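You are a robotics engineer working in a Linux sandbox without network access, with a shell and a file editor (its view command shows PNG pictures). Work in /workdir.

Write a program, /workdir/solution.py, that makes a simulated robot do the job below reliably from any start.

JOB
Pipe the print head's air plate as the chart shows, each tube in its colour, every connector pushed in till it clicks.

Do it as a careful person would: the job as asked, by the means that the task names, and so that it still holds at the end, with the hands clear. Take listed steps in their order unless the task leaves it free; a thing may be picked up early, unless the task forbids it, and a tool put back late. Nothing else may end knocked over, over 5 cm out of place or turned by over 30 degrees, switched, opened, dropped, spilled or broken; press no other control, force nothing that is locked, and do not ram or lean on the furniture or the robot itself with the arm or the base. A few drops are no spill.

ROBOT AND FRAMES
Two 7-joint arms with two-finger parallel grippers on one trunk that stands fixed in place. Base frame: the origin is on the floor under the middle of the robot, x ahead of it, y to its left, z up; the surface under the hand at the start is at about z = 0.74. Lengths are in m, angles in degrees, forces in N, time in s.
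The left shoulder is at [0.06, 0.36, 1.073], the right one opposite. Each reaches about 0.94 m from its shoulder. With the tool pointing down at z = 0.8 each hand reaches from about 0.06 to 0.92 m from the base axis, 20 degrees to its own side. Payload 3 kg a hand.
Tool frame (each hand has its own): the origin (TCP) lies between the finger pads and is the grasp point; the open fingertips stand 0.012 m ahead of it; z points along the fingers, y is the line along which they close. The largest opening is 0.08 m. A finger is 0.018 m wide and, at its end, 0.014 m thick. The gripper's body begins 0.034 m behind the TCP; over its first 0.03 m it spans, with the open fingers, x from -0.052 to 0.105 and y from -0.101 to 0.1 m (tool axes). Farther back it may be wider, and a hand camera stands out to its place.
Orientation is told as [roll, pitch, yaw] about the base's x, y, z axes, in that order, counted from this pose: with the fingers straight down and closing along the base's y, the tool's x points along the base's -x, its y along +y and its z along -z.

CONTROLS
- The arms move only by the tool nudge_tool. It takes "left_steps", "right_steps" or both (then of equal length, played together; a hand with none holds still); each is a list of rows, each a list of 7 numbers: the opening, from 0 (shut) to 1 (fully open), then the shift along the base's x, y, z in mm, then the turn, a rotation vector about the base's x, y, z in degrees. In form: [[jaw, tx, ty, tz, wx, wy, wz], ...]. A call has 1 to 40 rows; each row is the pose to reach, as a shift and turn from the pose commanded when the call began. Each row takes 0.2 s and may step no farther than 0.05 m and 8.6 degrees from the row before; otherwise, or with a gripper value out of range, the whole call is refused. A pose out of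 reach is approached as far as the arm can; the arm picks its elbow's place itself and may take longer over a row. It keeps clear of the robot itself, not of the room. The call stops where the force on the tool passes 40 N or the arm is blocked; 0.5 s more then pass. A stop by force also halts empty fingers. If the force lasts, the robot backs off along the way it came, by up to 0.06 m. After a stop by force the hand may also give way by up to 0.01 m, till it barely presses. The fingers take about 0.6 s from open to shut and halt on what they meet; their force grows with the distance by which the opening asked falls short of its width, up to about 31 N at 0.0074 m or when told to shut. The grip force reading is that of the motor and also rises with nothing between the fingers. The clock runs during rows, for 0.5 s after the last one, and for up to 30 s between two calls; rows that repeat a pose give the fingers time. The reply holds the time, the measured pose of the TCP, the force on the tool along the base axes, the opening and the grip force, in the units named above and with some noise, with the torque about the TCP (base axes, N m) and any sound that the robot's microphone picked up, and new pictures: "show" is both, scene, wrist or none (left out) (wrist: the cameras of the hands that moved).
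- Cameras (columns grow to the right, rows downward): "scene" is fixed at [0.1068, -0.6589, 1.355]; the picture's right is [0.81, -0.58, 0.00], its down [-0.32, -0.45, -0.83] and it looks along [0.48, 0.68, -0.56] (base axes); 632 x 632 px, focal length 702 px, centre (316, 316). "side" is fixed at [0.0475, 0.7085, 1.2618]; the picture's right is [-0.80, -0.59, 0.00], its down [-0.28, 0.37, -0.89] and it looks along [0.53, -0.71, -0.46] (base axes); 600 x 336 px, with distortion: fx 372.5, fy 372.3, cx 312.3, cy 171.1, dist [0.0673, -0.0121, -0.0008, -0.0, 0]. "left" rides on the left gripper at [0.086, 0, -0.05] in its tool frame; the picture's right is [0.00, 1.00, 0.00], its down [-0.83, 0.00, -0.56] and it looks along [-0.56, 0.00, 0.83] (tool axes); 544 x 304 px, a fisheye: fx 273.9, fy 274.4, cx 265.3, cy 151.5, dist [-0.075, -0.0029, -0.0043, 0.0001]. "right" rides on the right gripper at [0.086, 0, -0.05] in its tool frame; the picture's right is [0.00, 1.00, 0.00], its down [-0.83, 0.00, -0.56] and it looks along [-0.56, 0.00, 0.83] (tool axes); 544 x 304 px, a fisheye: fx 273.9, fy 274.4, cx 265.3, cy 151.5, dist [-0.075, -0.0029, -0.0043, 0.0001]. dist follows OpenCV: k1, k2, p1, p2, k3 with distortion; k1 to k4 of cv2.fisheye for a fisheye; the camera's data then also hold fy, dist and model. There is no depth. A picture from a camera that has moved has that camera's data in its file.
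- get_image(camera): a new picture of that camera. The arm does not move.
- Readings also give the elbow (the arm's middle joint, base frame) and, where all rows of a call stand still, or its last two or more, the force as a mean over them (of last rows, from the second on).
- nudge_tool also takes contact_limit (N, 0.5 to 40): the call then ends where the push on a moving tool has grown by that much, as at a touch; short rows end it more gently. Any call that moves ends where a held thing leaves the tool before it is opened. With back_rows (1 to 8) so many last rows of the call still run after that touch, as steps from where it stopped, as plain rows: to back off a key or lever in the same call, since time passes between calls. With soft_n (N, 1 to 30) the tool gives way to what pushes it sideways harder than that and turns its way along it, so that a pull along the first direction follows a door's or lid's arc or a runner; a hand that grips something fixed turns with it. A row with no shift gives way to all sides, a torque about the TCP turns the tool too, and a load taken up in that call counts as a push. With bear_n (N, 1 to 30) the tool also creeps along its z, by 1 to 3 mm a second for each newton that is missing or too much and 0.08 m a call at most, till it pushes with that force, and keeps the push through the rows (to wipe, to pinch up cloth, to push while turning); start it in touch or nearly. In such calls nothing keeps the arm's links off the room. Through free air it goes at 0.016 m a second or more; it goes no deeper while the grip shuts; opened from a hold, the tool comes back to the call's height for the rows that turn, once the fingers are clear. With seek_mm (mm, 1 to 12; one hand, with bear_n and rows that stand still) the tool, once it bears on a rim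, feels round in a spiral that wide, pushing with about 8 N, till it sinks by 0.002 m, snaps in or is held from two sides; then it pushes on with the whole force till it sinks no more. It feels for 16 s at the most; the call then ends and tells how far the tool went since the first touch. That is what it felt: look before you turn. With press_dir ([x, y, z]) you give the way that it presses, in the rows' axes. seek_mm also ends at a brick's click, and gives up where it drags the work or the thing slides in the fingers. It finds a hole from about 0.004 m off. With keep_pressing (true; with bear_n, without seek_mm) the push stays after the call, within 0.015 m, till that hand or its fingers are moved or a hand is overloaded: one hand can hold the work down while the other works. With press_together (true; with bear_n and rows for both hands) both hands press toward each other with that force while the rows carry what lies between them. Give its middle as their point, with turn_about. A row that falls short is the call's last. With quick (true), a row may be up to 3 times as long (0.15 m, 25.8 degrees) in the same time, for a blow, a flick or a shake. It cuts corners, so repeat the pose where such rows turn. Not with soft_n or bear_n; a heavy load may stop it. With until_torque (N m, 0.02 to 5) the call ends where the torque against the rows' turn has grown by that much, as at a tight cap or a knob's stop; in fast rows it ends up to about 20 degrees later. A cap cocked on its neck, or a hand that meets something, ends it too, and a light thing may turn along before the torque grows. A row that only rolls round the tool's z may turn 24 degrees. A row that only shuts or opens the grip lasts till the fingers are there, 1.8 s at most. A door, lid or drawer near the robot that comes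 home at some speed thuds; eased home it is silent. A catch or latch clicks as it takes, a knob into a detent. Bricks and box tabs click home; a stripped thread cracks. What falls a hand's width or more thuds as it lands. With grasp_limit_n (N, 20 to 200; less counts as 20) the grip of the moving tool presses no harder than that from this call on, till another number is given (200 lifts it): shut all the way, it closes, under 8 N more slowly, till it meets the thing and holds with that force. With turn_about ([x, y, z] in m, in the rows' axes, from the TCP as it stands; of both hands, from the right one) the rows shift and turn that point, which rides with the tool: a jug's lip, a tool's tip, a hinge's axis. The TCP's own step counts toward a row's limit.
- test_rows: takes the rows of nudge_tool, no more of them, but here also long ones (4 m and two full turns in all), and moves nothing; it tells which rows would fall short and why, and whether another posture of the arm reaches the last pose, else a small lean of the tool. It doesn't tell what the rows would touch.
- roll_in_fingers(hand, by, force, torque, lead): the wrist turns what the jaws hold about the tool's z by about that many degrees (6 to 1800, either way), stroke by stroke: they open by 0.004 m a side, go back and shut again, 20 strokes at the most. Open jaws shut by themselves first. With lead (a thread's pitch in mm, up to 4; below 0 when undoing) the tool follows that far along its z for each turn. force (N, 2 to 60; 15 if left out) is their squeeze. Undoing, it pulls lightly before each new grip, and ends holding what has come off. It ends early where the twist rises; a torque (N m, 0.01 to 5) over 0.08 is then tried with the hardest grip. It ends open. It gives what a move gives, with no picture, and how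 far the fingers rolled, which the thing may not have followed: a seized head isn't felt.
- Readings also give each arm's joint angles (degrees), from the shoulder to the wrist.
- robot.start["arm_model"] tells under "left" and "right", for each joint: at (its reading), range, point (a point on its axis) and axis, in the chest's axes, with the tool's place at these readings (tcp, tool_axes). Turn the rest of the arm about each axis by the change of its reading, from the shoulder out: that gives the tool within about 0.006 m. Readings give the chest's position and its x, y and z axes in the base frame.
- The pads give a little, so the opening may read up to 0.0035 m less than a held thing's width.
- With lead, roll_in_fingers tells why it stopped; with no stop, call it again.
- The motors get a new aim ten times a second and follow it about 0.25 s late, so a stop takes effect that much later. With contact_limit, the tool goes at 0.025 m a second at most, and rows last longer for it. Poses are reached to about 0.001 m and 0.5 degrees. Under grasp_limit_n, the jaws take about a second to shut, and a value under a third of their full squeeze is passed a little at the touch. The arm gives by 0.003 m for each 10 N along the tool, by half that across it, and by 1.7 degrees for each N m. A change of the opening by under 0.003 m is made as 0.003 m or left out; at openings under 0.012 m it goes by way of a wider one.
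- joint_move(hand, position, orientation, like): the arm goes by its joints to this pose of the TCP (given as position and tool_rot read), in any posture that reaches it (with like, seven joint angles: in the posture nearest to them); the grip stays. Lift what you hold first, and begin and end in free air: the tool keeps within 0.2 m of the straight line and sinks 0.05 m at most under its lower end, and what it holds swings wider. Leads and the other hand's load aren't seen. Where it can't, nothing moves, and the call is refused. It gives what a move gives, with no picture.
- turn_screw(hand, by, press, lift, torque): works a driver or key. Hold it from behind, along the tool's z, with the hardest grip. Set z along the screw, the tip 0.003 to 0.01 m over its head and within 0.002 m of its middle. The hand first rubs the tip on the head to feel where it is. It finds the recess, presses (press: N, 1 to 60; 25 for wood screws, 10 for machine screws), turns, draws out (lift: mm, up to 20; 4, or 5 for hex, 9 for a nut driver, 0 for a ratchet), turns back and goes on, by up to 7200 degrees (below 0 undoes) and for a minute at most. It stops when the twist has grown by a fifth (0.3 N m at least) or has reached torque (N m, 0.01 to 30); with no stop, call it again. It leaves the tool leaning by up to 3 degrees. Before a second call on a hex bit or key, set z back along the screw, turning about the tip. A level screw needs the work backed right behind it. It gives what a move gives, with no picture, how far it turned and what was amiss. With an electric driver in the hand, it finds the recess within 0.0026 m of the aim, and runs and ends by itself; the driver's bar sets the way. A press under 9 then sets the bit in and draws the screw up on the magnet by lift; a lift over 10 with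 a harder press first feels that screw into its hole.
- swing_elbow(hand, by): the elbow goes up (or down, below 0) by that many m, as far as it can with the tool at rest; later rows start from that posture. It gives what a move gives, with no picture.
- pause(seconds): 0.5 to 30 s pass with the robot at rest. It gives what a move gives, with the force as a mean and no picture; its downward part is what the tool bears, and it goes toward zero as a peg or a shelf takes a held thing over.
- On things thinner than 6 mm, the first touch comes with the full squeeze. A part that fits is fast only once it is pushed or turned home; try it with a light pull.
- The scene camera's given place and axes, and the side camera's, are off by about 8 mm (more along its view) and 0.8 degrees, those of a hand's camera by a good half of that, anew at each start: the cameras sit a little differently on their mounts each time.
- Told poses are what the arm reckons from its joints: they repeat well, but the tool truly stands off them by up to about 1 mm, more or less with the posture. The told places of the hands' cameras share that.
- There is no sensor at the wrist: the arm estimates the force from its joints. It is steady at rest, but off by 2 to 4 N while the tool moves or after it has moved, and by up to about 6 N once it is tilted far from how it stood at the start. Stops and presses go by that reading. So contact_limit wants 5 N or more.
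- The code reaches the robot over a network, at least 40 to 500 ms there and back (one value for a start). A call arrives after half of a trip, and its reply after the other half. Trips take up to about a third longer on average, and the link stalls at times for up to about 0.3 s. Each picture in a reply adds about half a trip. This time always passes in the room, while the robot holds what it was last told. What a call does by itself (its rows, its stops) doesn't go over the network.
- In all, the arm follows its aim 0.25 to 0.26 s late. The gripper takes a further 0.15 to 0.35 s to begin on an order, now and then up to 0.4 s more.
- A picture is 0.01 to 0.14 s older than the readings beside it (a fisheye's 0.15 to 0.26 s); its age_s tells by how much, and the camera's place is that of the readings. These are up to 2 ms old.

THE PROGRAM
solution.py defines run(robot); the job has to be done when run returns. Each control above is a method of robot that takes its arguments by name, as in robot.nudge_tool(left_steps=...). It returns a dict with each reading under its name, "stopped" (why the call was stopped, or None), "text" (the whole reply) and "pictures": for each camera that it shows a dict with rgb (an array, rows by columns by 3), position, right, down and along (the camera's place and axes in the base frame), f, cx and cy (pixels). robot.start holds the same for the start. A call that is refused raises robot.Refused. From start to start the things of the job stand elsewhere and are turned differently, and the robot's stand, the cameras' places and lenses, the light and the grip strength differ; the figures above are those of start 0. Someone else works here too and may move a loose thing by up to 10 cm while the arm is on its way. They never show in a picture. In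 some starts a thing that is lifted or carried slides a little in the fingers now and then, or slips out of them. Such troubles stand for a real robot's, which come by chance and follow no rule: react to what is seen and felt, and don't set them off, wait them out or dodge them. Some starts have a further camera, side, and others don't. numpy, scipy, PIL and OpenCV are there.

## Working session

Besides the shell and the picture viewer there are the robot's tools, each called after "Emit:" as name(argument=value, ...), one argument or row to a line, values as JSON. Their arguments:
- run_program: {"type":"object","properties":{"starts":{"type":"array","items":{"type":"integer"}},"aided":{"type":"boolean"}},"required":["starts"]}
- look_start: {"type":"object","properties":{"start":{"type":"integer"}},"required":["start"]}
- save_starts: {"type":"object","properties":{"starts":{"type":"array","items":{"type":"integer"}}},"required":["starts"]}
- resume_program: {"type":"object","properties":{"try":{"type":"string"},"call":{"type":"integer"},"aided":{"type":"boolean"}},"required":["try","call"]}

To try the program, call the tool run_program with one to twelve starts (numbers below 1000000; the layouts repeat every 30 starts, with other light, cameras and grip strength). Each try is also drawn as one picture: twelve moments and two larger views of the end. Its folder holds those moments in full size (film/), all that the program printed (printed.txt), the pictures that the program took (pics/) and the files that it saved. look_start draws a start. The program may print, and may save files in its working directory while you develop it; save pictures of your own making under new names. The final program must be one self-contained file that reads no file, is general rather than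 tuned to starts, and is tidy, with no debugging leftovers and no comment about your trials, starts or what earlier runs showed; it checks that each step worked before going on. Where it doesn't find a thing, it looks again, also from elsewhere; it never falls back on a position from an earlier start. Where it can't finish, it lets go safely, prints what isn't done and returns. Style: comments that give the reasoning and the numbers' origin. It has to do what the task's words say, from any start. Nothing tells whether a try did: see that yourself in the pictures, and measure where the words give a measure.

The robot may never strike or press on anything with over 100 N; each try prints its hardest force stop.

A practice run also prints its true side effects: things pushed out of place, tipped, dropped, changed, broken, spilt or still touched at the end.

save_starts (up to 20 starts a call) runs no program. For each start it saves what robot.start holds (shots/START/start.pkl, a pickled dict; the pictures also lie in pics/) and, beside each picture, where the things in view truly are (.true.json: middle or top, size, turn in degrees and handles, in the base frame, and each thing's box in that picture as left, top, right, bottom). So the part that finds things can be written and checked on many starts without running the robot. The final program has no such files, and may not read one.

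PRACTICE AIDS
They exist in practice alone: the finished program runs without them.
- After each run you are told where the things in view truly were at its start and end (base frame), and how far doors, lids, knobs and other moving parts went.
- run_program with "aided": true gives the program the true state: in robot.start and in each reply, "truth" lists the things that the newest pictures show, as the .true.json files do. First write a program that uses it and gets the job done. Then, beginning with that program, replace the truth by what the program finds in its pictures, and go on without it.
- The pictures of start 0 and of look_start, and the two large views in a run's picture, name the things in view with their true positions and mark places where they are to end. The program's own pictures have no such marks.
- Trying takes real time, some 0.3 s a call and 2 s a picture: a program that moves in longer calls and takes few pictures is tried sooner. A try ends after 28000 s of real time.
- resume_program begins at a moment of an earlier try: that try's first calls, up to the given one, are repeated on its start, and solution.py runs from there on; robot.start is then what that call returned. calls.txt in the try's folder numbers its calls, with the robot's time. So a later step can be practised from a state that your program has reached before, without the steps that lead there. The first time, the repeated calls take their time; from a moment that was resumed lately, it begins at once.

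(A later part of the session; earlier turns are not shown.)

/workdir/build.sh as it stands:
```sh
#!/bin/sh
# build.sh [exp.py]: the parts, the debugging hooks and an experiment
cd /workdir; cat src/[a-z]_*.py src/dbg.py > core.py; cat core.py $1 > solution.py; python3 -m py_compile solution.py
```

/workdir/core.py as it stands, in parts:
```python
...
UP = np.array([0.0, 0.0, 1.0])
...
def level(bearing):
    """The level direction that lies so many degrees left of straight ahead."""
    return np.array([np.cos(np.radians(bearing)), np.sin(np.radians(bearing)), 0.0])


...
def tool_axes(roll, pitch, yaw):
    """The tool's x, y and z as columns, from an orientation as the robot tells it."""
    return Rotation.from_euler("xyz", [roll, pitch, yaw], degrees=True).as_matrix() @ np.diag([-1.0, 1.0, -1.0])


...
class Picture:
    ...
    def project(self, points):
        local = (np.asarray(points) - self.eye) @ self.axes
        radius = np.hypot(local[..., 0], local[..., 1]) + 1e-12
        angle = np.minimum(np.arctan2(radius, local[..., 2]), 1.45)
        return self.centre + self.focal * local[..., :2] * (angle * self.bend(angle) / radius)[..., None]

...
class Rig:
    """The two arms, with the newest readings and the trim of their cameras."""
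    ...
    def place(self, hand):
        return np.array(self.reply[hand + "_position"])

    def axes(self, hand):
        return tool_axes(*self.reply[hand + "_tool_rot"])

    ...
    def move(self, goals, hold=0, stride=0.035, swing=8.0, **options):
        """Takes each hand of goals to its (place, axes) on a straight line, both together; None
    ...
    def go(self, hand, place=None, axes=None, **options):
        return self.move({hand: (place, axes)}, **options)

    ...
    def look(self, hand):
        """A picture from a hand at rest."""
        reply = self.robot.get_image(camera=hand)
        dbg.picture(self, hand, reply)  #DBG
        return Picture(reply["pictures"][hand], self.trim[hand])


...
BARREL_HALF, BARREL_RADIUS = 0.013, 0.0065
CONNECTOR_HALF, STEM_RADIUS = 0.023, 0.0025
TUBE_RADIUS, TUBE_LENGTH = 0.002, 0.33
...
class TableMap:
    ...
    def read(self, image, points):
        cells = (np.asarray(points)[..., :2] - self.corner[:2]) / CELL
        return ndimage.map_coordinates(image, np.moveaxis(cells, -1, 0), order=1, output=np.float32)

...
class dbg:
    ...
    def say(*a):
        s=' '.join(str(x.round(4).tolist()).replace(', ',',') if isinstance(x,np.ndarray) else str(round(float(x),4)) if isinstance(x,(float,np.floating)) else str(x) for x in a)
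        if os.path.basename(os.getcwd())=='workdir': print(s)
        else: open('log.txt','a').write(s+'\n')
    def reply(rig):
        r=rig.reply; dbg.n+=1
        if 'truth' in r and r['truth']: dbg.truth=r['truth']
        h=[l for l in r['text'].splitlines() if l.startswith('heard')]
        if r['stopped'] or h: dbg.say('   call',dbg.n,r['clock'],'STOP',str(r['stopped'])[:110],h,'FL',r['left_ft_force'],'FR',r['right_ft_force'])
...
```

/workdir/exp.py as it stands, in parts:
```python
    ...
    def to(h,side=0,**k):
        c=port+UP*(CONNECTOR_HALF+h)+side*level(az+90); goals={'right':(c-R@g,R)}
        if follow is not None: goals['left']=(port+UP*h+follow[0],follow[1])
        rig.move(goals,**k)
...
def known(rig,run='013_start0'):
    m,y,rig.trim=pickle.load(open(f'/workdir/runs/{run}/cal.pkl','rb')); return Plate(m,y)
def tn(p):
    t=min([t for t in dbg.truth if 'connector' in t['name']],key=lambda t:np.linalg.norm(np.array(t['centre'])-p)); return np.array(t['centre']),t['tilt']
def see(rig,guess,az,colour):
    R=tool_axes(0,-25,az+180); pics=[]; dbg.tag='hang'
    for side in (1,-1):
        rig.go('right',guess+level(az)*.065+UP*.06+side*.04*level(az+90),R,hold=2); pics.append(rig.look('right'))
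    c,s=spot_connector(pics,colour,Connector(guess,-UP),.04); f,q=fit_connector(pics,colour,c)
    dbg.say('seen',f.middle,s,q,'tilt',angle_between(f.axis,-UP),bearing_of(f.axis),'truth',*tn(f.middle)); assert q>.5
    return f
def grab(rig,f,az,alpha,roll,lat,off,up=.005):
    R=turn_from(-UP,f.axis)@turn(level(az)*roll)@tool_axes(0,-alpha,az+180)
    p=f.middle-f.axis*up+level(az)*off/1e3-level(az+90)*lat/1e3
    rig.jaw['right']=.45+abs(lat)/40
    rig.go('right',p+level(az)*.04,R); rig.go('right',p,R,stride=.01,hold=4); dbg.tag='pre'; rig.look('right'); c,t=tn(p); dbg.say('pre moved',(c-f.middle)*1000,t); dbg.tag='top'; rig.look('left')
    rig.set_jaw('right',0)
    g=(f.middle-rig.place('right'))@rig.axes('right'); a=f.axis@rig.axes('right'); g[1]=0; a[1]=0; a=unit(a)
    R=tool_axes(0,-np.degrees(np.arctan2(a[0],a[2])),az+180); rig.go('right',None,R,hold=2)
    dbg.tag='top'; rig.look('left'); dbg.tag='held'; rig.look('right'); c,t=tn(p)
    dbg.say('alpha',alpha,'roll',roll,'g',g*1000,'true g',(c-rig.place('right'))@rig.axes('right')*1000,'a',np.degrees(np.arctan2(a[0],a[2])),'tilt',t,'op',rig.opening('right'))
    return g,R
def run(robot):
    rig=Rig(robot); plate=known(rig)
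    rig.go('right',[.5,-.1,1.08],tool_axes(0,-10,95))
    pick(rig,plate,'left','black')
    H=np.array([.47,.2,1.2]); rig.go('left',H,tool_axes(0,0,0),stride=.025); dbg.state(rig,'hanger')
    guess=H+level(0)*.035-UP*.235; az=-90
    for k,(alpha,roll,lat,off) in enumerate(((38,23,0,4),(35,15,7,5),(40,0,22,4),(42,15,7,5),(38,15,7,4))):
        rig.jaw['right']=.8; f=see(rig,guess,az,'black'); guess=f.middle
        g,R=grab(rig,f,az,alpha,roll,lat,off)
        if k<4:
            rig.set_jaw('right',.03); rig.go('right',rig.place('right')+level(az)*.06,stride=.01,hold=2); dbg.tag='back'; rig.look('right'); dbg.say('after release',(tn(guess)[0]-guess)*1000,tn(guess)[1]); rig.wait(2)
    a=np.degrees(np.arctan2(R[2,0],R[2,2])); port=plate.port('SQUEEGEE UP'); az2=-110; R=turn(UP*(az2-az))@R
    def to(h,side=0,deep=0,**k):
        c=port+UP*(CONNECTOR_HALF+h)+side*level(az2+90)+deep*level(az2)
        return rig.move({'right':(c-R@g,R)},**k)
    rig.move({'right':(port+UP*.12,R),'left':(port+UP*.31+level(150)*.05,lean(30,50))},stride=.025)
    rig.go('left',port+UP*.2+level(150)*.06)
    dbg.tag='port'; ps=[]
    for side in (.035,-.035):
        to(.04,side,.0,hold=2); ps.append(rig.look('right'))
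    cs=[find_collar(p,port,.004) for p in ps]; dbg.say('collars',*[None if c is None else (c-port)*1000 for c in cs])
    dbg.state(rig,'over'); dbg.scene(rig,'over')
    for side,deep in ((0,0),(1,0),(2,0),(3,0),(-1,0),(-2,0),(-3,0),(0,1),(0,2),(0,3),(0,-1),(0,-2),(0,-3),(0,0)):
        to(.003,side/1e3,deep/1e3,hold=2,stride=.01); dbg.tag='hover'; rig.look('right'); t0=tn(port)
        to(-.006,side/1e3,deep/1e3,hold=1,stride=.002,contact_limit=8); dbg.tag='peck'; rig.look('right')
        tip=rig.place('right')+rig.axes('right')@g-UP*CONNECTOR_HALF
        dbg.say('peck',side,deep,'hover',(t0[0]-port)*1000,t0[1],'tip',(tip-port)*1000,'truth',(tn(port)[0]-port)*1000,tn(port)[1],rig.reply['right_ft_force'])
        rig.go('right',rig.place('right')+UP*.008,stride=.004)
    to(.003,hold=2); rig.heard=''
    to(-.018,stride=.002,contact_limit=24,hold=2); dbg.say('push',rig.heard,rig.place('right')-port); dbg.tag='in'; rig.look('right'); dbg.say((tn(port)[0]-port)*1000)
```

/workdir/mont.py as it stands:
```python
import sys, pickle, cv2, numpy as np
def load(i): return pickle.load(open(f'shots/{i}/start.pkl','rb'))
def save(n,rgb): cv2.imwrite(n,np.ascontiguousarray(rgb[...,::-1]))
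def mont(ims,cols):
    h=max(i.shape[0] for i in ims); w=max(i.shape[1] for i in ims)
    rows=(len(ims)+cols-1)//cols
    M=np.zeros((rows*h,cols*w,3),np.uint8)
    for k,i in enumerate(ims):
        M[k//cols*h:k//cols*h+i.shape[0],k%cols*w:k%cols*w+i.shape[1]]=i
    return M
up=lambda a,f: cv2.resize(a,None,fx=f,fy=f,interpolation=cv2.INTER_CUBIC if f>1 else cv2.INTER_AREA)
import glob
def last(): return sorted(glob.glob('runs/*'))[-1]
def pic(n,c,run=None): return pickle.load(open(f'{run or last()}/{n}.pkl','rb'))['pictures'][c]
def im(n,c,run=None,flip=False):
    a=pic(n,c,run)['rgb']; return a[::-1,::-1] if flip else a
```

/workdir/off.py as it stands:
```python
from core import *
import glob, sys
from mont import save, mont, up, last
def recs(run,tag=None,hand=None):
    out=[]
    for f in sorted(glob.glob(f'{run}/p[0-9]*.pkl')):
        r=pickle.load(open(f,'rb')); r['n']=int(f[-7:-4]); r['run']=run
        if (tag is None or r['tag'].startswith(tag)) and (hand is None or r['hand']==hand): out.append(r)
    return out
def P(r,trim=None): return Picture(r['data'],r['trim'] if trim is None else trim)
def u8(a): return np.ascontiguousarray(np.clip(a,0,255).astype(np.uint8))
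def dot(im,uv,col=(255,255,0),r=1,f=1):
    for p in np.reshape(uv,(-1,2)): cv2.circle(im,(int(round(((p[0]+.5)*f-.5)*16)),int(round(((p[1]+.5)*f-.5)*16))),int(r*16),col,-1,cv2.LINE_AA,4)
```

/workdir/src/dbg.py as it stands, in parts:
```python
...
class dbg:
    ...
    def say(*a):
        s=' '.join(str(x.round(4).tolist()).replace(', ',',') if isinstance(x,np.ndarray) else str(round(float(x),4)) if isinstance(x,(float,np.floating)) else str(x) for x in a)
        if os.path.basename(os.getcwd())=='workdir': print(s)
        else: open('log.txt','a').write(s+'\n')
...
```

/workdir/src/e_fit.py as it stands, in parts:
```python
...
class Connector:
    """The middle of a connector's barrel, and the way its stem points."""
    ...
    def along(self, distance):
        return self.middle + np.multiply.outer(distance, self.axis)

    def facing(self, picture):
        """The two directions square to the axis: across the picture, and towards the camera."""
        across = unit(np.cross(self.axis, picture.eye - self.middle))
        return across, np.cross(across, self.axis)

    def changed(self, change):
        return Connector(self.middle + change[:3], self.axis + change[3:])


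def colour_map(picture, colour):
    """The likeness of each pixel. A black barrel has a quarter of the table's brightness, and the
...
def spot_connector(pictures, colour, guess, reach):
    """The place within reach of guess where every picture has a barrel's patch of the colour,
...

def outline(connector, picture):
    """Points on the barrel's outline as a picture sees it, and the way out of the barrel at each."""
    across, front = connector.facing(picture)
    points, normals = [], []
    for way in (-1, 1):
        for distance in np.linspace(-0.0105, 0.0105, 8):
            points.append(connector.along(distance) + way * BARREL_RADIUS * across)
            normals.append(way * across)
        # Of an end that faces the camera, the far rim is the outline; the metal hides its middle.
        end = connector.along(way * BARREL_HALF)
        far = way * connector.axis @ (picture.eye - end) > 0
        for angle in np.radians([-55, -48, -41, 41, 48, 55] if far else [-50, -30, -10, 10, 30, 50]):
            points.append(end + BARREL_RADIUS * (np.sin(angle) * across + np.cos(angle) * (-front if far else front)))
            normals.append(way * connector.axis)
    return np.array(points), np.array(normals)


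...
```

View /workdir/v/a.png

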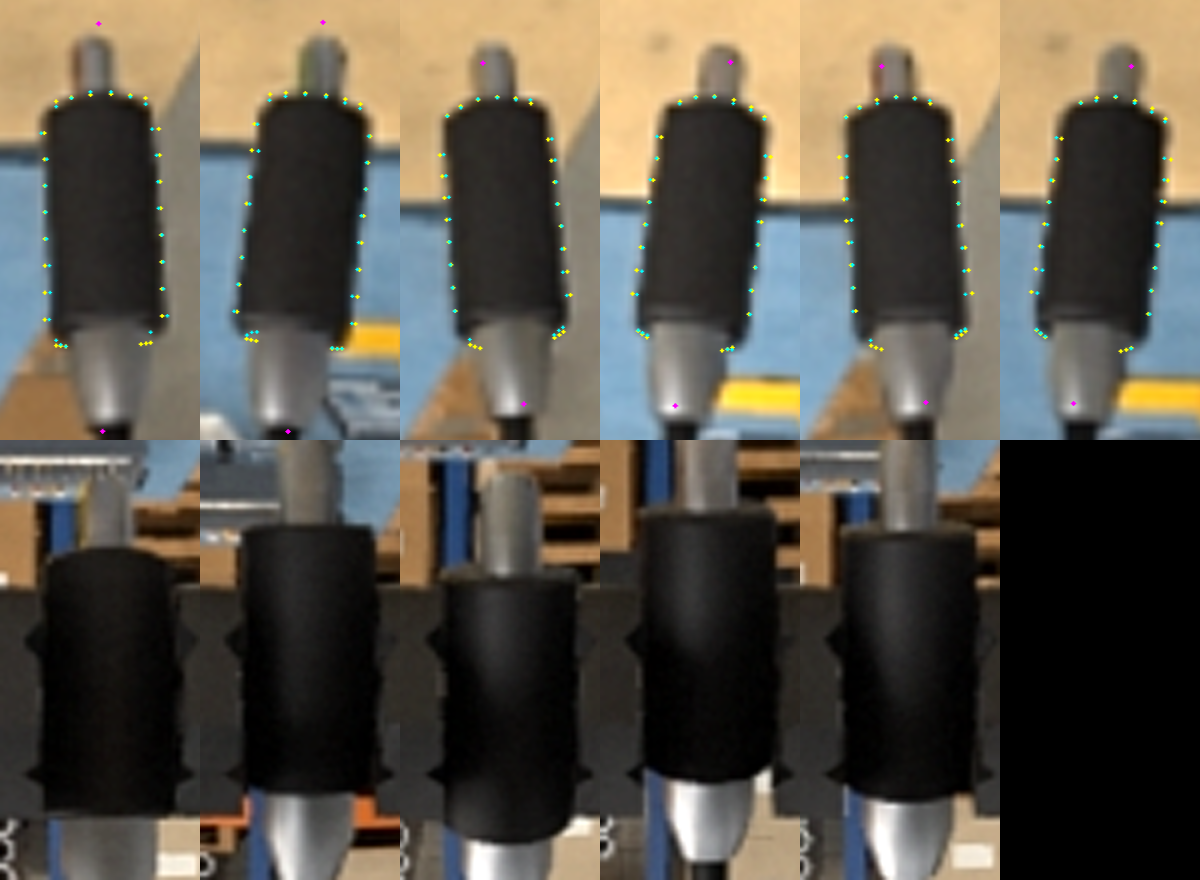

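```bash
cd /workdir && python3 - <<'EOF'
s=open('src/e_fit.py').read()
a=s.index('def outline')
s=s[:a]+'''# The sides of a connector's outline: where along the axis, the radius there, and whether it has
# the tube's colour. Stem and tube lie far from the middle, so they tell the tilt best.
SIDES = np.array([(at, BARREL_RADIUS, 1) for at in np.linspace(-0.0105, 0.0105, 12)]
                 + [(at, STEM_RADIUS, 0) for at in np.linspace(0.017, 0.0205, 5)]
                 + [(at, TUBE_RADIUS, 1) for at in np.linspace(-0.026, -0.031, 6)])


def outline(connector, picture, reference):
    """Points on the outline as a picture sees it, the way out of the connector at each, and
    whether it has the tube's colour there. reference settles which rims are on the outline."""
    across, front = connector.facing(picture)
    parts = []
    for way in (-1, 1):
        parts.append((connector.along(SIDES[:, 0]) + way * SIDES[:, 1:2] * across, way * across, SIDES[:, 2]))
        # Of an end that faces the camera, the far rim is the outline; the metal hides its middle.
        far = way * reference.axis @ (picture.eye - reference.along(way * BARREL_HALF)) > 0
        angles = np.radians([-60, -52, 52, 60] if far else [-45, -27, -9, 9, 27, 45])[:, None]
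        rim = np.sin(angles) * across + np.cos(angles) * (-front if far else front)
        parts.append((connector.along(way * BARREL_HALF) + BARREL_RADIUS * rim, way * connector.axis, np.ones(len(rim))))
    points = np.concatenate([part[0] for part in parts])
    normals = np.concatenate([np.broadcast_to(part[1], part[0].shape) for part in parts])
    return points, normals, np.concatenate([part[2] for part in parts]) > 0


def find_edges(picture, like, points, normals, coloured, reach):
    """For each point, the pixel within reach along its normal where the colour changes most.
    Gives the pixels, the normals in the picture, and whether there is an edge of the right kind."""
    pixels = picture.project(points)
    outward = picture.project(points + normals * 1e-4) - pixels
    outward /= np.linalg.norm(outward, axis=1, keepdims=True)
    steps = np.arange(-reach - 2, reach + 2.01, 0.125)
    lines = (pixels[:, None] + outward[:, None] * steps[:, None]).astype(np.float32)
    colours, likes = (cv2.remap(image, lines[..., 0], lines[..., 1], cv2.INTER_CUBIC) for image in (picture.rgb, like))
    change = np.linalg.norm(ndimage.gaussian_filter1d(colours, 5, axis=1, order=1), axis=-1)
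    # Only true peaks count, so that the slope of a stronger edge nearby is not taken for one.
    change *= change == ndimage.maximum_filter1d(change, 5, axis=1)
    leaving = likes[:, :-32] - likes[:, 32:]
    strength = change[:, 16:-16] * np.where(coloured[:, None], np.clip(leaving - 0.1, 0, 0.3), 0.3)
    return pixels + outward * steps[16 + strength.argmax(axis=1), None], outward, strength.max(axis=1) > 0.05


def fit_connector(pictures, colour, connector):
    """Fits the outline to its edges in the pictures. Gives the connector and the share of its
    outline that lies within a pixel of an edge."""
    likes = [colour_map(picture, colour) for picture in pictures]
    for reach in (6, 4, 3, 2, 1.5):
        edges = [find_edges(picture, like, *outline(connector, picture, connector), reach)
                 for picture, like in zip(pictures, likes)]

        def misfit(change):
            moved = connector.changed(change)
            errors = [np.sum((picture.project(outline(moved, picture, connector)[0]) - pixels) * outward, axis=1) * found
                      for picture, (pixels, outward, found) in zip(pictures, edges)]
            return np.concatenate(errors + [change / ([0.02] * 3 + [0.5] * 3)])

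        result = least_squares(misfit, np.zeros(6), loss="soft_l1", f_scale=0.5, x_scale=[0.001] * 3 + [0.05] * 3)
        connector = connector.changed(result.x)
    return connector, np.mean(np.concatenate([found for _, _, found in edges]) & (np.abs(result.fun[:-6]) < 1))
'''
open('src/e_fit.py','w').write(s)
EOF
./build.sh exp.py; cat > t12.py <<'EOF'
from off import *
R={r['n']:r for r in recs('runs/013_start0')}; Q={r['n']:r for r in recs('runs/014_start0')}
rs=recs('runs/016_start0','hang'); ims=[]
sets=[(rs[k:k+2],'black',[.503,.2,.968]) for k in range(0,10,2)]+[([R[88],R[90]],'orange',[.554,.23,.985]),([R[111],R[113]],'orange',[.578,.15,.926]),([Q[12],Q[14]],'black',[.505,.2,.975]),(recs('runs/015_start0','hang')[:2],'black',[.505,.2,.965])]
for k,(rr,col,g) in enumerate(sets):
    pics=[P(r) for r in rr]
    c,s=spot_connector(pics,col,Connector(g,-UP),.03); f,q=fit_connector(pics,col,c)
    t=min([t for t in rr[1]['truth'] if 'connector' in t['name']],key=lambda t:np.linalg.norm(np.array(t['centre'])-f.middle))
    dbg.say(col,((f.middle-t['centre'])*1000).round(1),np.degrees(f.axis[:2]).round(1),q,t['tilt'])
    if k in (0,2,4,5,6,8):
      for p in pics:
        im=up(u8(p.rgb*1.8),5); o=outline(f,p,f); dot(im,p.project(o[0]),f=5,r=1.5); e,_,ok=find_edges(p,colour_map(p,col),*o,1.5); dot(im,e[ok],(0,255,255),f=5,r=1.2)
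        dot(im,p.project(f.along(np.array([.023,-.023]))),(255,0,255),f=5,r=2)
        u,v=(p.project(f.middle)*5).astype(int); ims.append(im[v-200:v+260,u-90:u+90])
save('v/a.png',mont(ims,6))
EOF
python3 t12.py
```

```text
black [0.6,-0.3,-1.2] [-1.4,-1.6] 0.9821 3
black [0.6,-1.0,-0.5] [-1.3,-2.0] 0.9286 3
black [-0.0,0.2,-1.4] [-1.2,-1.2] 0.9643 3
black [0.4,-1.2,-0.7] [-1.2,-1.7] 0.9286 3
black [0.3,-0.9,-0.9] [-1.1,-1.6] 0.9464 3
orange [0.5,-1.1,0.0] [-0.7,2.2] 0.9643 3
orange [1.2,0.1,-0.3] [-11.5,-8.3] 0.9569 14
black [0.5,-0.8,-0.8] [-1.7,-2.0] 0.8103 3
black [0.6,-1.7,-0.6] [-1.1,-1.8] 0.9375 3
```

View /workdir/v/a.png

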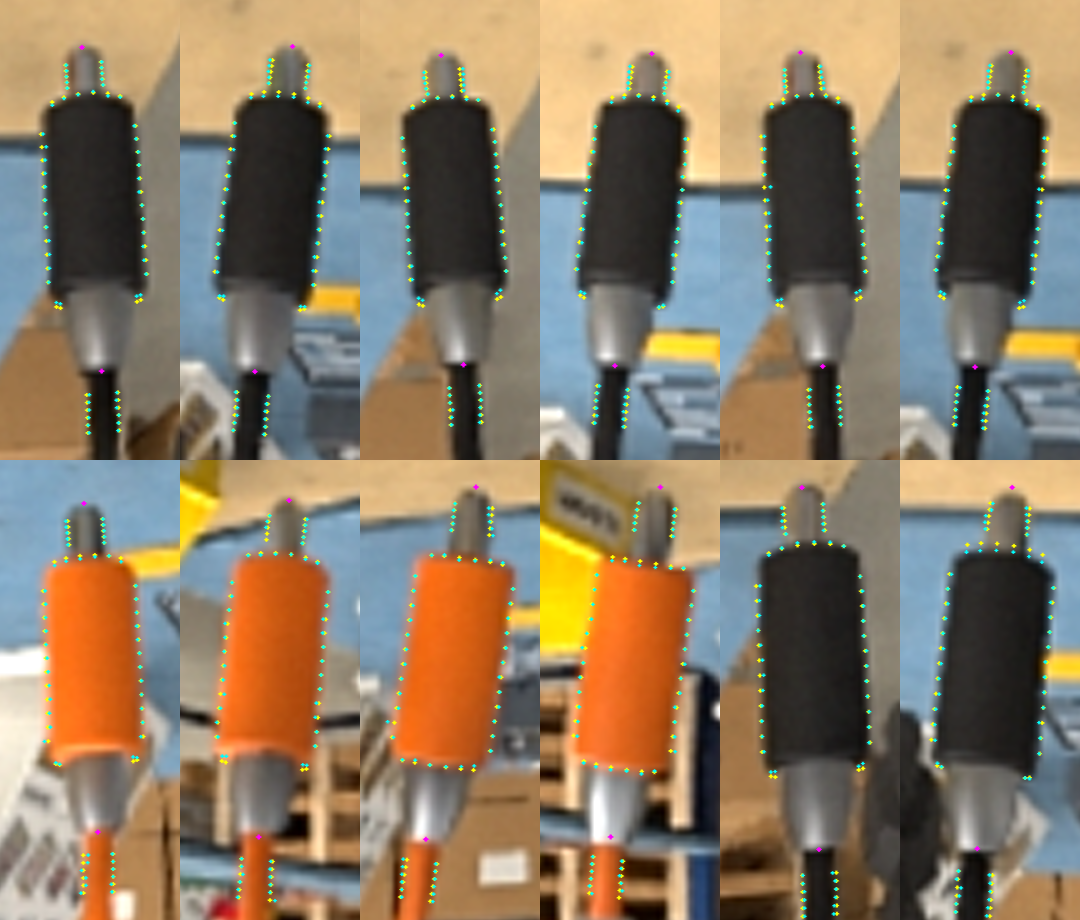

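```bash
cd /workdir && python3 - <<'EOF'
s=open('e2.py').read()
s=s.replace("guess+level(az)*.065+UP*.06+side*.04*level(az+90)","guess+level(az)*.06+UP*.06+side*.06*level(az+90)")
s=s.replace("((38,23,0,4),(35,15,7,5),(40,0,22,4),(42,15,7,5),(38,15,7,4))","((35,15,7,5),(38,15,7,4),(38,0,22,4),(41,15,7,5),(38,15,7,5))")
s=s.replace("to(.04,side,.0,hold=2)","to(.075,side,.0,hold=2)")
s=s.replace("dbg.tag='top'; rig.look('left'); ","").replace("; dbg.tag='top'; rig.look('left')","")
s=s.replace("((0,0),(1,0),(2,0),(3,0),(-1,0),(-2,0),(-3,0),(0,1),(0,2),(0,3),(0,-1),(0,-2),(0,-3),(0,0))","((0,0),(1,0),(2,0),(-1,0),(-2,0),(0,1),(0,2),(0,3),(0,-1),(0,-2),(0,-3),(0,0))")
s=s.replace("rig.go('left',port+UP*.2+level(150)*.06)","rig.go('left',port+UP*.24+level(150)*.06)")
open('e2.py','w').write(s)
EOF
cat exp_base.py e2.py > exp.py; ./build.sh exp.py
```

```text
(no output)
```

Emit:
run_program(
  starts=[0],
  aided=true,
)

```text
start 0: the program ran to its end; ended at 190 s after 146 calls; force stops 1, the hardest at 46 N; side effects: air pluga is still touched; air tube black is still touched; picture: runs/017_start0/film.png
truly, at the start (base frame, m): black air tube middle [0.392, 0.361, 0.743]; black tube connector middle [0.394, 0.256, 0.746], turned 31.0 degrees; black tube connector middle [0.433, 0.265, 0.746], turned -178.0 degrees; green air tube middle [0.722, 0.356, 0.744]; green tube connector middle [0.756, 0.254, 0.746], turned -155.0 degrees; green tube connector middle [0.781, 0.276, 0.746], turned -157.0 degrees; orange air tube middle [0.682, 0.364, 0.744]; orange tube connector middle [0.658, 0.264, 0.746], turned 174.0 degrees; orange tube connector middle [0.683, 0.261, 0.747], turned -153.0 degrees; green air tube middle [0.362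, -0.285, 0.742]; green tube connector middle [0.387, -0.183, 0.746], turned -24.0 degrees; green tube connector middle [0.423, -0.2, 0.746], turned -24.0 degrees; orange air tube middle [0.516, -0.326, 0.743]; orange tube connector middle [0.526, -0.222, 0.746], turned 87.0 degrees; orange tube connector middle [0.564, -0.234, 0.746], turned 2.0 degrees; green air tube middle [0.477, 0.37, 0.743]
truly, at the end (base frame, m): black air tube middle [0.643, 0.138, 0.961]; black tube connector middle [0.658, 0.126, 0.818], turned 77.0 degrees; black tube connector middle [0.574, 0.127, 0.934], turned 107.0 degrees; green air tube middle [0.722, 0.356, 0.744]; green tube connector middle [0.756, 0.254, 0.746], turned -155.0 degrees; green tube connector middle [0.781, 0.276, 0.746], turned -157.0 degrees; orange air tube middle [0.682, 0.364, 0.744]; orange tube connector middle [0.658, 0.264, 0.746], turned 174.0 degrees; orange tube connector middle [0.683, 0.261, 0.747], turned -153.0 degrees; green air tube middle [0.362, -0.285, 0.742]; green tube connector middle [0.387, -0.183, 0.746], turned -24.0 degrees; green tube connector middle [0.423, -0.2, 0.746], turned -24.0 degrees; orange air tube middle [0.516, -0.326, 0.743]; orange tube connector middle [0.526, -0.222, 0.746], turned 87.0 degrees; orange tube connector middle [0.564, -0.234, 0.746], turned 2.0 degrees; green air tube middle [0.477, 0.37, 0.743]
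```

```bash
cd /workdir && sed -i 's/x.round(4).tolist()/x.round(4 if np.abs(x).max()<1.5 else 1).tolist()/' src/dbg.py; tail -n +7 $(ls -d runs/* | tail -1)/log.txt | grep -v "call.*\(OFF\|as much as\)" | sed -E 's/([0-9]\.[0-9]{3})[0-9]+/\1/g' | cut -c1-200
```

```text
seen [0.503,0.198,0.971] 0.745 0.723 tilt 4.373 -111.395 truth [0.503,0.2,0.972] 3
pre moved [-0.319,1.716,1.022] 3
alpha 35 roll 15 g [-1.251,0.0,7.971] true g [-2.697,0.677,8.861] a 35.336 tilt 2 op 0.011
after release [-0.319,-3.283,-1.977] 4
seen [0.502,0.198,0.969] 0.755 0.973 tilt 1.467 -112.171 truth [0.502,0.199,0.969] 2
pre moved [-0.256,0.289,0.025] 2
alpha 38 roll 15 g [0.826,0.0,7.361] true g [0.513,-0.255,8.112] a 38.193 tilt 1 op 0.011
after release [-0.256,-3.710,-1.974] 3
seen [0.501,0.197,0.967] 0.729 0.901 tilt 1.649 -118.664 truth [0.501,0.199,0.967] 2
pre moved [-0.334,1.109,-0.085] 2
alpha 38 roll 0 g [0.322,0.0,6.108] true g [-2.992,0.592,4.126] a 38.049 tilt 1 op 0.012
after release [-2.334,0.109,-0.085] 3
seen [0.501,0.198,0.966] 0.765 0.848 tilt 1.344 -107.854 truth [0.501,0.199,0.967] 2
pre moved [-0.207,0.917,0.475] 2
alpha 41 roll 15 g [0.926,0.0,7.304] true g [-0.330,0.443,8.769] a 41.024 tilt 1 op 0.011
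after release [-1.207,-1.082,-0.524] 3
seen [0.500,0.198,0.965] 0.767 0.910 tilt 1.892 -105.354 truth [0.5,0.199,0.966] 2
pre moved [-0.542,0.851,0.701] 2
alpha 38 roll 15 g [-1.259,0.0,8.063] true g [-3.883,0.147,8.997] a 38.13 tilt 2 op 0.012
collars [0.269,-0.103,0.0] [1.113,0.705,0.0]
over call 82 t 122.0 real 265 l [0.606,0.155,1.035] [-50,0,30] op 0.002 q [34,0,-17,132,80,32,-19] r [0.623,0.131,0.899] [0,-38,70] op 0.012 q [8,45,36,103,0,8,-41]
peck 0 0 hover [-0.674,1.977,26.303] 1 tip [-0.121,0.379,-0.564] truth [0.325,1.977,22.303] 1 [-2.1, -1.2, -1.0]
peck 1 0 hover [1.325,1.977,25.303] 1 tip [1.079,-0.220,-0.364] truth [1.325,1.977,22.303] 1 [-3.3, -1.3, 0.4]
peck 2 0 hover [2.325,0.977,25.303] 1 tip [2.315,-0.713,-0.243] truth [2.325,0.977,23.303] 1 [-2.3, -0.2, -1.2]
peck -1 0 hover [-0.674,1.977,26.303] 1 tip [-0.554,0.071,-1.185] truth [-0.674,1.977,22.303] 1 [-3.0, -1.6, -0.1]
peck -2 0 hover [-1.674,1.977,26.303] 1 tip [-1.381,1.085,-0.443] truth [-0.674,2.977,22.303] 1 [-1.7, -0.6, -0.6]
peck 0 1 hover [0.325,0.977,26.303] 1 tip [-0.046,-0.790,-1.643] truth [0.325,0.977,21.303] 1 [-2.2, -2.3, 0.5]
peck 0 2 hover [0.325,-0.022,26.303] 1 tip [-0.594,-2.109,-2.043] truth [0.325,-0.022,21.303] 1 [-2.0, 0.1, 5.8]
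peck 0 3 hover [-0.674,-0.022,26.303] 1 tip [-0.578,-2.854,-1.380] truth [-0.674,-1.022,21.303] 2 [-2.9, -1.3, -0.5]
peck 0 -1 hover [1.325,1.977,26.303] 1 tip [0.349,0.990,-0.364] truth [0.325,2.977,23.303] 1 [-1.4, -2.1, -1.0]
peck 0 -2 hover [1.325,3.977,26.303] 1 tip [0.498,1.672,-0.064] truth [1.325,3.977,23.303] 1 [-2.1, -1.8, 1.2]
peck 0 -3 hover [1.325,4.977,26.303] 1 tip [1.579,2.510,-0.233] truth [2.325,4.977,23.303] 1 [-1.5, -1.1, -0.4]
peck 0 0 hover [1.325,1.977,26.303] 1 tip [-0.150,-0.009,-1.164] truth [0.325,1.977,22.303] 1 [-1.3, -2.5, -0.5]
push  [-0.001,-0.006,0.027]
[0.325,0.977,22.303]
```

```bash
cd /workdir && grep -n "call" runs/017_start0/log.txt | tail -32 | cut -c1-170 | grep -v "as much as was"; cat > t13.py <<'EOF'
from off import *
ims=[up(u8(r['data']['rgb'][150:230,243:303]*1.8),3) for r in recs('runs/017_start0') if r['tag'] in('hover','peck','in') and r['hand']=='right']
save('v/a.png',mont(ims[0:24:2]+ims[1:24:2],6))
EOF
python3 t13.py; grep -n "seek_mm" runs/0*/solution.py | cut -c1-200 | head; tail -5 runs/017_start0/calls.txt | cut -c1-300
```

```text
2:   call 7 12.9 STOP stopped in row 2 (left hand): the force on the tool passed its limit at 46 N (the readings are from after the  [] FL [-1.4, 1.4, 2.5] FR [-0.7, -0.5
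3:down call 7 t 12.9 real 10 l [0.414,0.375,0.752] [0,0,105] op 0.0164 q [-3,20,0,160,-1,0,103] r [0.5,-0.1,1.08] [0,-10,95] op 0.08 q [17,-9,10,128,13,57,-74]
4:pinched call 8 t 14.8 real 13 l [0.414,0.375,0.752] [0,0,105] op 0.0027 q [-3,20,0,160,-1,0,103] r [0.5,-0.1,1.08] [0,-10,95] op 0.08 q [17,-9,10,128,13,57,-74]
5:lifted call 9 t 18.1 real 20 l [0.414,0.376,1.06] [0,0,105] op 0.0027 q [0,-34,-2,153,-1,61,103] r [0.5,-0.1,1.08] [0,-10,95] op 0.08 q [17,-9,10,128,13,57,-74]
6:hanger call 10 t 21.6 real 26 l [0.471,0.2,1.2] [0,0,0] op 0.0027 q [26,-22,-4,122,-2,79,23] r [0.5,-0.1,1.08] [0,-10,95] op 0.08 q [17,-9,10,128,13,57,-74]
27:over call 82 t 122.0 real 265 l [0.606,0.155,1.035] [-50,0,30] op 0.0027 q [34,0,-17,132,80,32,-19] r [0.623,0.131,0.899] [0,-38,70] op 0.0121 q [8,45,36,103,0,8,-41]
41:   call 118 OFF right 0.0042 0 [8,56,34,96,-3,6,-45]
runs/009_start0/solution.py:104:        A.go(hold=2,bear_n=24,seek_mm=4,press_dir=[0,0,-1],show='wrist'); A.info(); held(A)
runs/013_start0/solution.py:502:    rig.go('right',hold=4,bear_n=24,seek_mm=4,press_dir=[0,0,-1]); dbg.say(rig.heard,rig.reply['stopped'])
runs/014_start0/solution.py:502:    rig.go('right',hold=4,bear_n=24,seek_mm=4,press_dir=[0,0,-1]); dbg.say(rig.heard,rig.reply['stopped'])
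runs/015_start0/solution.py:605:    rig.go('right',hold=4,bear_n=24,seek_mm=4,press_dir=[0,0,-1]); dbg.say(rig.heard,rig.reply['stopped'])
runs/016_start0/solution.py:606:    rig.go('right',hold=4,bear_n=24,seek_mm=4,press_dir=[0,0,-1]); dbg.say(rig.heard,rig.reply['stopped'])
runs/017_start0/solution.py:613:    rig.go('right',hold=4,bear_n=24,seek_mm=4,press_dir=[0,0,-1]); dbg.say(rig.heard,rig.reply['stopped'])
142 184.4 s get_image
143 185.8 s nudge_tool
144 187.1 s nudge_tool
145 190.0 s nudge_tool
146 190.2 s get_image
```

View /workdir/v/a.png

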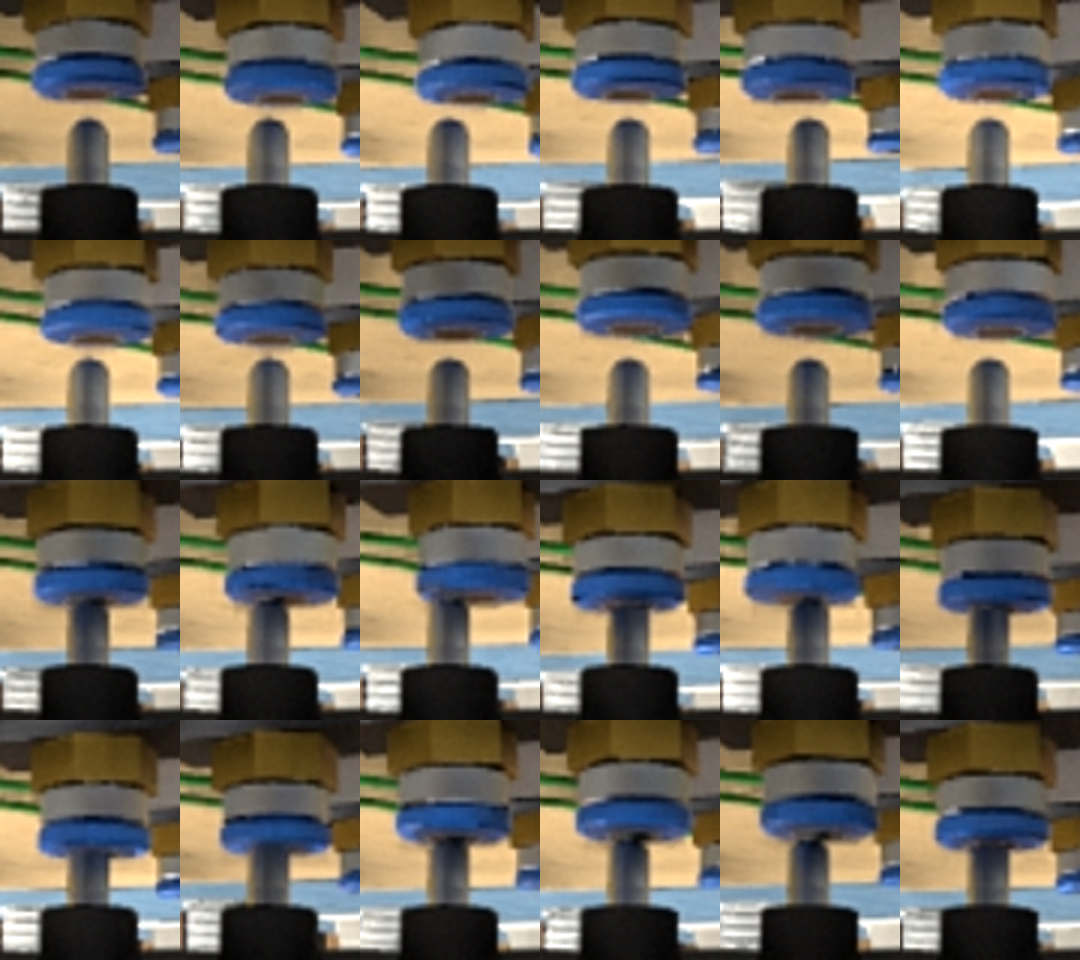

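```bash
cd /workdir && python3 - <<'EOF'
s=open('e2.py').read()
s=s[:s.index('def see')]+'''
def run(robot):
    rig=Rig(robot); plate=known(rig); rig.jaw={'left':0,'right':0}
    port=plate.port('SQUEEGEE UP'); az2=-110; R=tool_axes(0,-38.1,70); g=np.array([-2.5,0,8.8])/1e3
    def to(h,side=0,deep=0,**k):
        c=port+UP*(CONNECTOR_HALF+h)+side*level(az2+90)+deep*level(az2)
        return rig.move({'right':(c-R@g,R)},**k)
    def tell(t):
        dbg.tag=t; rig.look('right'); c,tilt=tn(port)
        tip=rig.place('right')+rig.axes('right')@g-UP*CONNECTOR_HALF
        dbg.say(t,'t',rig.reply['clock'],'tip',((tip-port)*1000).round(1),'truth',((c-port)*1000).round(1),tilt,'g',((c-rig.place('right'))@rig.axes('right')*1000).round(1),rig.reply['right_ft_force'],rig.reply['right_tool_rot'],rig.heard)
    for side,deep,bear in ((0,0,22),(0,2,22),(0,-2,22),(2,0,22),(0,2,6),(0,-2,6),(0,3,22),(0,-3,22)):
        dbg.say('---',side,deep,bear); rig.heard=''
        to(.002,side/1e3,deep/1e3,hold=2,stride=.01); tell('hover')
        rig.go('right',hold=4,bear_n=bear,seek_mm=4,press_dir=[0,0,-1]); dbg.say([l[:300] for l in rig.reply['text'].splitlines() if 'seek' in l or 'felt' in l or 'sank' in l]); tell('sought')
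        if side==deep==0: dbg.say(rig.reply['text'])
        rig.go('right',rig.place('right')+UP*.025,stride=.003,hold=1)
'''
open('e3.py','w').write(s)
EOF
cat exp_base.py e3.py > exp.py; ./build.sh exp.py; sed -n 80,84p runs/017_start0/calls.txt
```

```text
80 120.4 s get_image
81 122.0 s nudge_tool
82 122.2 s get_image
83 122.5 s get_image
84 125.3 s nudge_tool
```

Emit:
resume_program(
  try="runs/017_start0",
  call=82,
  aided=true,
)

```text
start 0: the program ran to its end; ended at 224 s after 40 calls; force stops 1, the hardest at 46 N; side effects: air pluga is still touched; air tube black is still touched; picture: runs/018_start0/film.png
truly, at the start (base frame, m): black air tube middle [0.392, 0.361, 0.743]; black tube connector middle [0.394, 0.256, 0.746], turned 31.0 degrees; black tube connector middle [0.433, 0.265, 0.746], turned -178.0 degrees; green air tube middle [0.722, 0.356, 0.744]; green tube connector middle [0.756, 0.254, 0.746], turned -155.0 degrees; green tube connector middle [0.781, 0.276, 0.746], turned -157.0 degrees; orange air tube middle [0.682, 0.364, 0.744]; orange tube connector middle [0.658, 0.264, 0.746], turned 174.0 degrees; orange tube connector middle [0.683, 0.261, 0.747], turned -153.0 degrees; green air tube middle [0.362, -0.285, 0.742]; green tube connector middle [0.387, -0.183, 0.746], turned -24.0 degrees; green tube connector middle [0.423, -0.2, 0.746], turned -24.0 degrees; orange air tube middle [0.516, -0.326, 0.743]; orange tube connector middle [0.526, -0.222, 0.746], turned 87.0 degrees; orange tube connector middle [0.564, -0.234, 0.746], turned 2.0 degrees; green air tube middle [0.477, 0.37, 0.743]
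truly, at the end (base frame, m): black air tube middle [0.646, 0.139, 0.972]; black tube connector middle [0.658, 0.128, 0.838], turned 79.0 degrees; black tube connector middle [0.575, 0.124, 0.934], turned 104.0 degrees; green air tube middle [0.722, 0.356, 0.744]; green tube connector middle [0.756, 0.254, 0.746], turned -155.0 degrees; green tube connector middle [0.781, 0.276, 0.746], turned -157.0 degrees; orange air tube middle [0.682, 0.364, 0.744]; orange tube connector middle [0.658, 0.264, 0.746], turned 174.0 degrees; orange tube connector middle [0.683, 0.261, 0.747], turned -153.0 degrees; green air tube middle [0.362, -0.285, 0.742]; green tube connector middle [0.387, -0.183, 0.746], turned -24.0 degrees; green tube connector middle [0.423, -0.2, 0.746], turned -24.0 degrees; orange air tube middle [0.516, -0.326, 0.743]; orange tube connector middle [0.526, -0.222, 0.746], turned 87.0 degrees; orange tube connector middle [0.564, -0.234, 0.746], turned 2.0 degrees; green air tube middle [0.477, 0.37, 0.743]
```

```bash
cd /workdir && cat $(ls -d runs/* | tail -1)/log.txt | cut -c1-330
```

```text
--- 0 0 22
hover t 125.2 tip [-0.7,0.0,2.7] truth [-0.7,1.0,25.3] 1 g [-3.0,0.3,9.7] [-3.3, -0.8, -1.0] [-0.2, -38.1, 70.0] 
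   call 3 134.4 STOP stopped in row 5 (right hand): it sank and bears again, or is held from two sides; the commanded pose is now t [] FL [1.1, 2.5, 0.2] FR [-2.3, 0.7, 0.6]
['stopped in row 5 (right hand): it sank and bears again, or is held from two sides; the commanded pose is now the measured one']
sought t 134.4 tip [-0.7,-1.2,-5.2] truth [-0.7,-0.0,18.3] 4 g [-3.7,0.4,9.2] [-2.3, 0.7, 0.6] [0.0, -39.8, 69.9] 
clock: 134.4
left_position: [0.6057, 0.155, 1.0352]
left_tool_rot: [-50.2, 0.2, 30.2]
left_ft_force: [1.1, 2.5, 0.2]
left_mean force: [1.84, 2.86, 0.48]
left_ft_torque: [0.06, -0.02, -0.34]
left_opening: 0.0027
left_grasp_force: 30.9
left_joint angles: [34.4, 0.2, -17.2, 132.4, 80.3, 32.0, -19.0]
left_elbow: [0.1398, 0.3351, 1.3889]
right_position: [0.6544, 0.1167, 0.8187]
right_tool_rot: [0.0, -39.8, 69.9]
right_ft_force: [-2.3, 0.7, 0.6]
right_mean force: [-3.59, -0.85, 7.03]
right_ft_torque: [-0.07, -0.28, -0.08]
right_opening: 0.0121
right_grasp_force: 31.0
right_joint angles: [6.3, 57.7, 35.8, 96.2, -3.4, 3.7, -46.8]
right_elbow: [0.356, -0.2791, 1.1852]
right joints allow a turn about the tool's z of: [210.0, -200.0]
the right tool went since the first touch: [-0.0005, -0.0014, -0.0036]
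chest position: [0.0001, -0.0001, 1.073]
chest axes: [[1.0, 0.0, -0.0001], [0.0, 1.0, 0.0001], [0.0001, -0.0001, 1.0]]
stops so far: 1, the hardest at 46 N
stopped in row 5 (right hand): it sank and bears again, or is held from two sides; the commanded pose is now the measured one
--- 0 2 22
hover t 138.8 tip [-1.7,-1.5,1.6] truth [-1.7,-1.0,25.3] 2 g [-3.3,0.2,8.5] [-0.6, -1.7, -0.4] [0.1, -37.9, 70.0] 
   call 8 143.4 STOP stopped in row 5 (right hand): it sank and bears again, or is held from two sides; the commanded pose is now t ['heard: snap'] FL [2.3, 2.7, -1.2] FR [-2.0, -0.2, 0.3]
['stopped in row 5 (right hand): it sank and bears again, or is held from two sides; the commanded pose is now the measured one']
sought t 143.4 tip [-0.8,-1.0,-9.6] truth [-0.7,-0.0,14.3] 4 g [-3.8,0.2,8.7] [-2.0, -0.2, 0.3] [0.1, -40.5, 70.2] heard: snap
   call 10 146.4 STOP None ['heard: pop'] FL [2.4, 1.0, -0.4] FR [-1.1, -0.6, -1.3]
--- 0 -2 22
hover t 147.9 tip [0.9,1.4,2.6] truth [1.3,2.0,26.3] 2 g [-3.4,-0.3,8.7] [-0.9, -0.2, -1.0] [0.0, -38.2, 70.0] 
   call 13 154.1 STOP stopped in row 5 (right hand): it sank and bears again, or is held from two sides; the commanded pose is now t [] FL [3.0, -0.1, -0.9] FR [-1.8, -0.9, -0.2]
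['stopped in row 5 (right hand): it sank and bears again, or is held from two sides; the commanded pose is now the measured one']
sought t 154.1 tip [-0.7,-0.7,-6.8] truth [-0.7,-0.0,16.3] 3 g [-3.1,0.2,9.1] [-1.8, -0.9, -0.2] [-0.2, -40.1, 70.5] 
--- 2 0 22
hover t 158.6 tip [1.9,-0.7,2.6] truth [1.3,-0.0,26.3] 1 g [-3.3,0.7,8.5] [-3.0, 0.7, -0.9] [-0.2, -38.1, 70.1] 
   call 18 164.1 STOP stopped in row 5 (right hand): it sank and bears again, or is held from two sides; the commanded pose is now t ['heard: snap'] FL [1.3, 2.9, -2.0] FR [-2.9, -1.2, 0.0]
['stopped in row 5 (right hand): it sank and bears again, or is held from two sides; the commanded pose is now the measured one']
sought t 164.1 tip [-0.6,-0.3,-9.6] truth [-0.7,-0.0,13.3] 3 g [-2.6,0.2,9.1] [-2.9, -1.2, 0.0] [0.1, -39.7, 70.0] heard: snap
   call 20 167.1 STOP None ['heard: pop'] FL [0.4, 2.8, -0.2] FR [-2.6, -1.4, -0.8]
--- 0 2 6
hover t 168.6 tip [-0.4,-1.9,1.6] truth [-0.7,-1.0,25.3] 1 g [-3.4,0.6,8.7] [-1.7, -1.1, -1.3] [0.0, -38.2, 70.1] 
   call 23 176.9 STOP stopped in row 5 (right hand): it sank and bears again, or is held from two sides; the commanded pose is now t [] FL [1.1, 4.1, -0.3] FR [-2.2, -1.3, -0.4]
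['stopped in row 5 (right hand): it sank and bears again, or is held from two sides; the commanded pose is now the measured one']
sought t 176.9 tip [-0.4,0.1,-3.9] truth [-0.7,1.0,19.3] 1 g [-3.1,0.5,9.1] [-2.2, -1.3, -0.4] [-0.1, -38.3, 70.1] 
--- 0 -2 6
hover t 181.4 tip [0.9,2.1,1.8] truth [0.3,2.0,25.3] 1 g [-2.6,0.5,8.2] [-2.3, -1.5, -0.6] [0.2, -37.7, 70.0] 
   call 28 194.2 STOP stopped in row 5 (right hand): it sank and bears again, or is held from two sides; the commanded pose is now t [] FL [1.6, 0.1, -0.7] FR [-2.4, -0.6, -0.9]
['stopped in row 5 (right hand): it sank and bears again, or is held from two sides; the commanded pose is now the measured one']
sought t 194.2 tip [0.5,2.3,-4.5] truth [0.3,2.0,19.3] 4 g [-2.6,0.0,7.9] [-2.4, -0.6, -0.9] [0.0, -37.4, 69.6] 
--- 0 3 22
hover t 198.8 tip [-1.1,-3.0,1.7] truth [-1.7,-3.0,25.3] 4 g [-2.7,0.6,8.2] [-1.6, -1.0, -1.0] [0.0, -38.1, 70.1] 
   call 33 206.4 STOP stopped in row 5 (right hand): it sank and bears again, or is held from two sides; the commanded pose is now t [] FL [2.5, 2.6, 0.6] FR [-2.7, -1.1, -0.9]
['stopped in row 5 (right hand): it sank and bears again, or is held from two sides; the commanded pose is now the measured one']
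sought t 206.4 tip [0.2,2.4,-6.6] truth [0.3,2.0,17.3] 4 g [-2.8,-0.3,7.9] [-2.7, -1.1, -0.9] [-0.1, -40.5, 70.4] 
--- 0 -3 22
hover t 210.9 tip [0.7,2.9,2.5] truth [0.3,3.0,26.3] 6 g [-2.9,0.4,8.2] [-1.7, -1.2, -0.4] [0.1, -38.3, 70.1] 
   call 38 220.3 STOP stopped in row 5 (right hand): it sank and bears again, or is held from two sides; the commanded pose is now t [] FL [2.1, 1.5, 1.3] FR [-2.1, -1.3, 1.0]
['stopped in row 5 (right hand): it sank and bears again, or is held from two sides; the commanded pose is now the measured one']
sought t 220.3 tip [0.4,2.6,-7.0] truth [0.3,2.0,17.3] 5 g [-2.9,-0.1,7.4] [-2.1, -1.3, 1.0] [0.6, -39.5, 69.5] 
```

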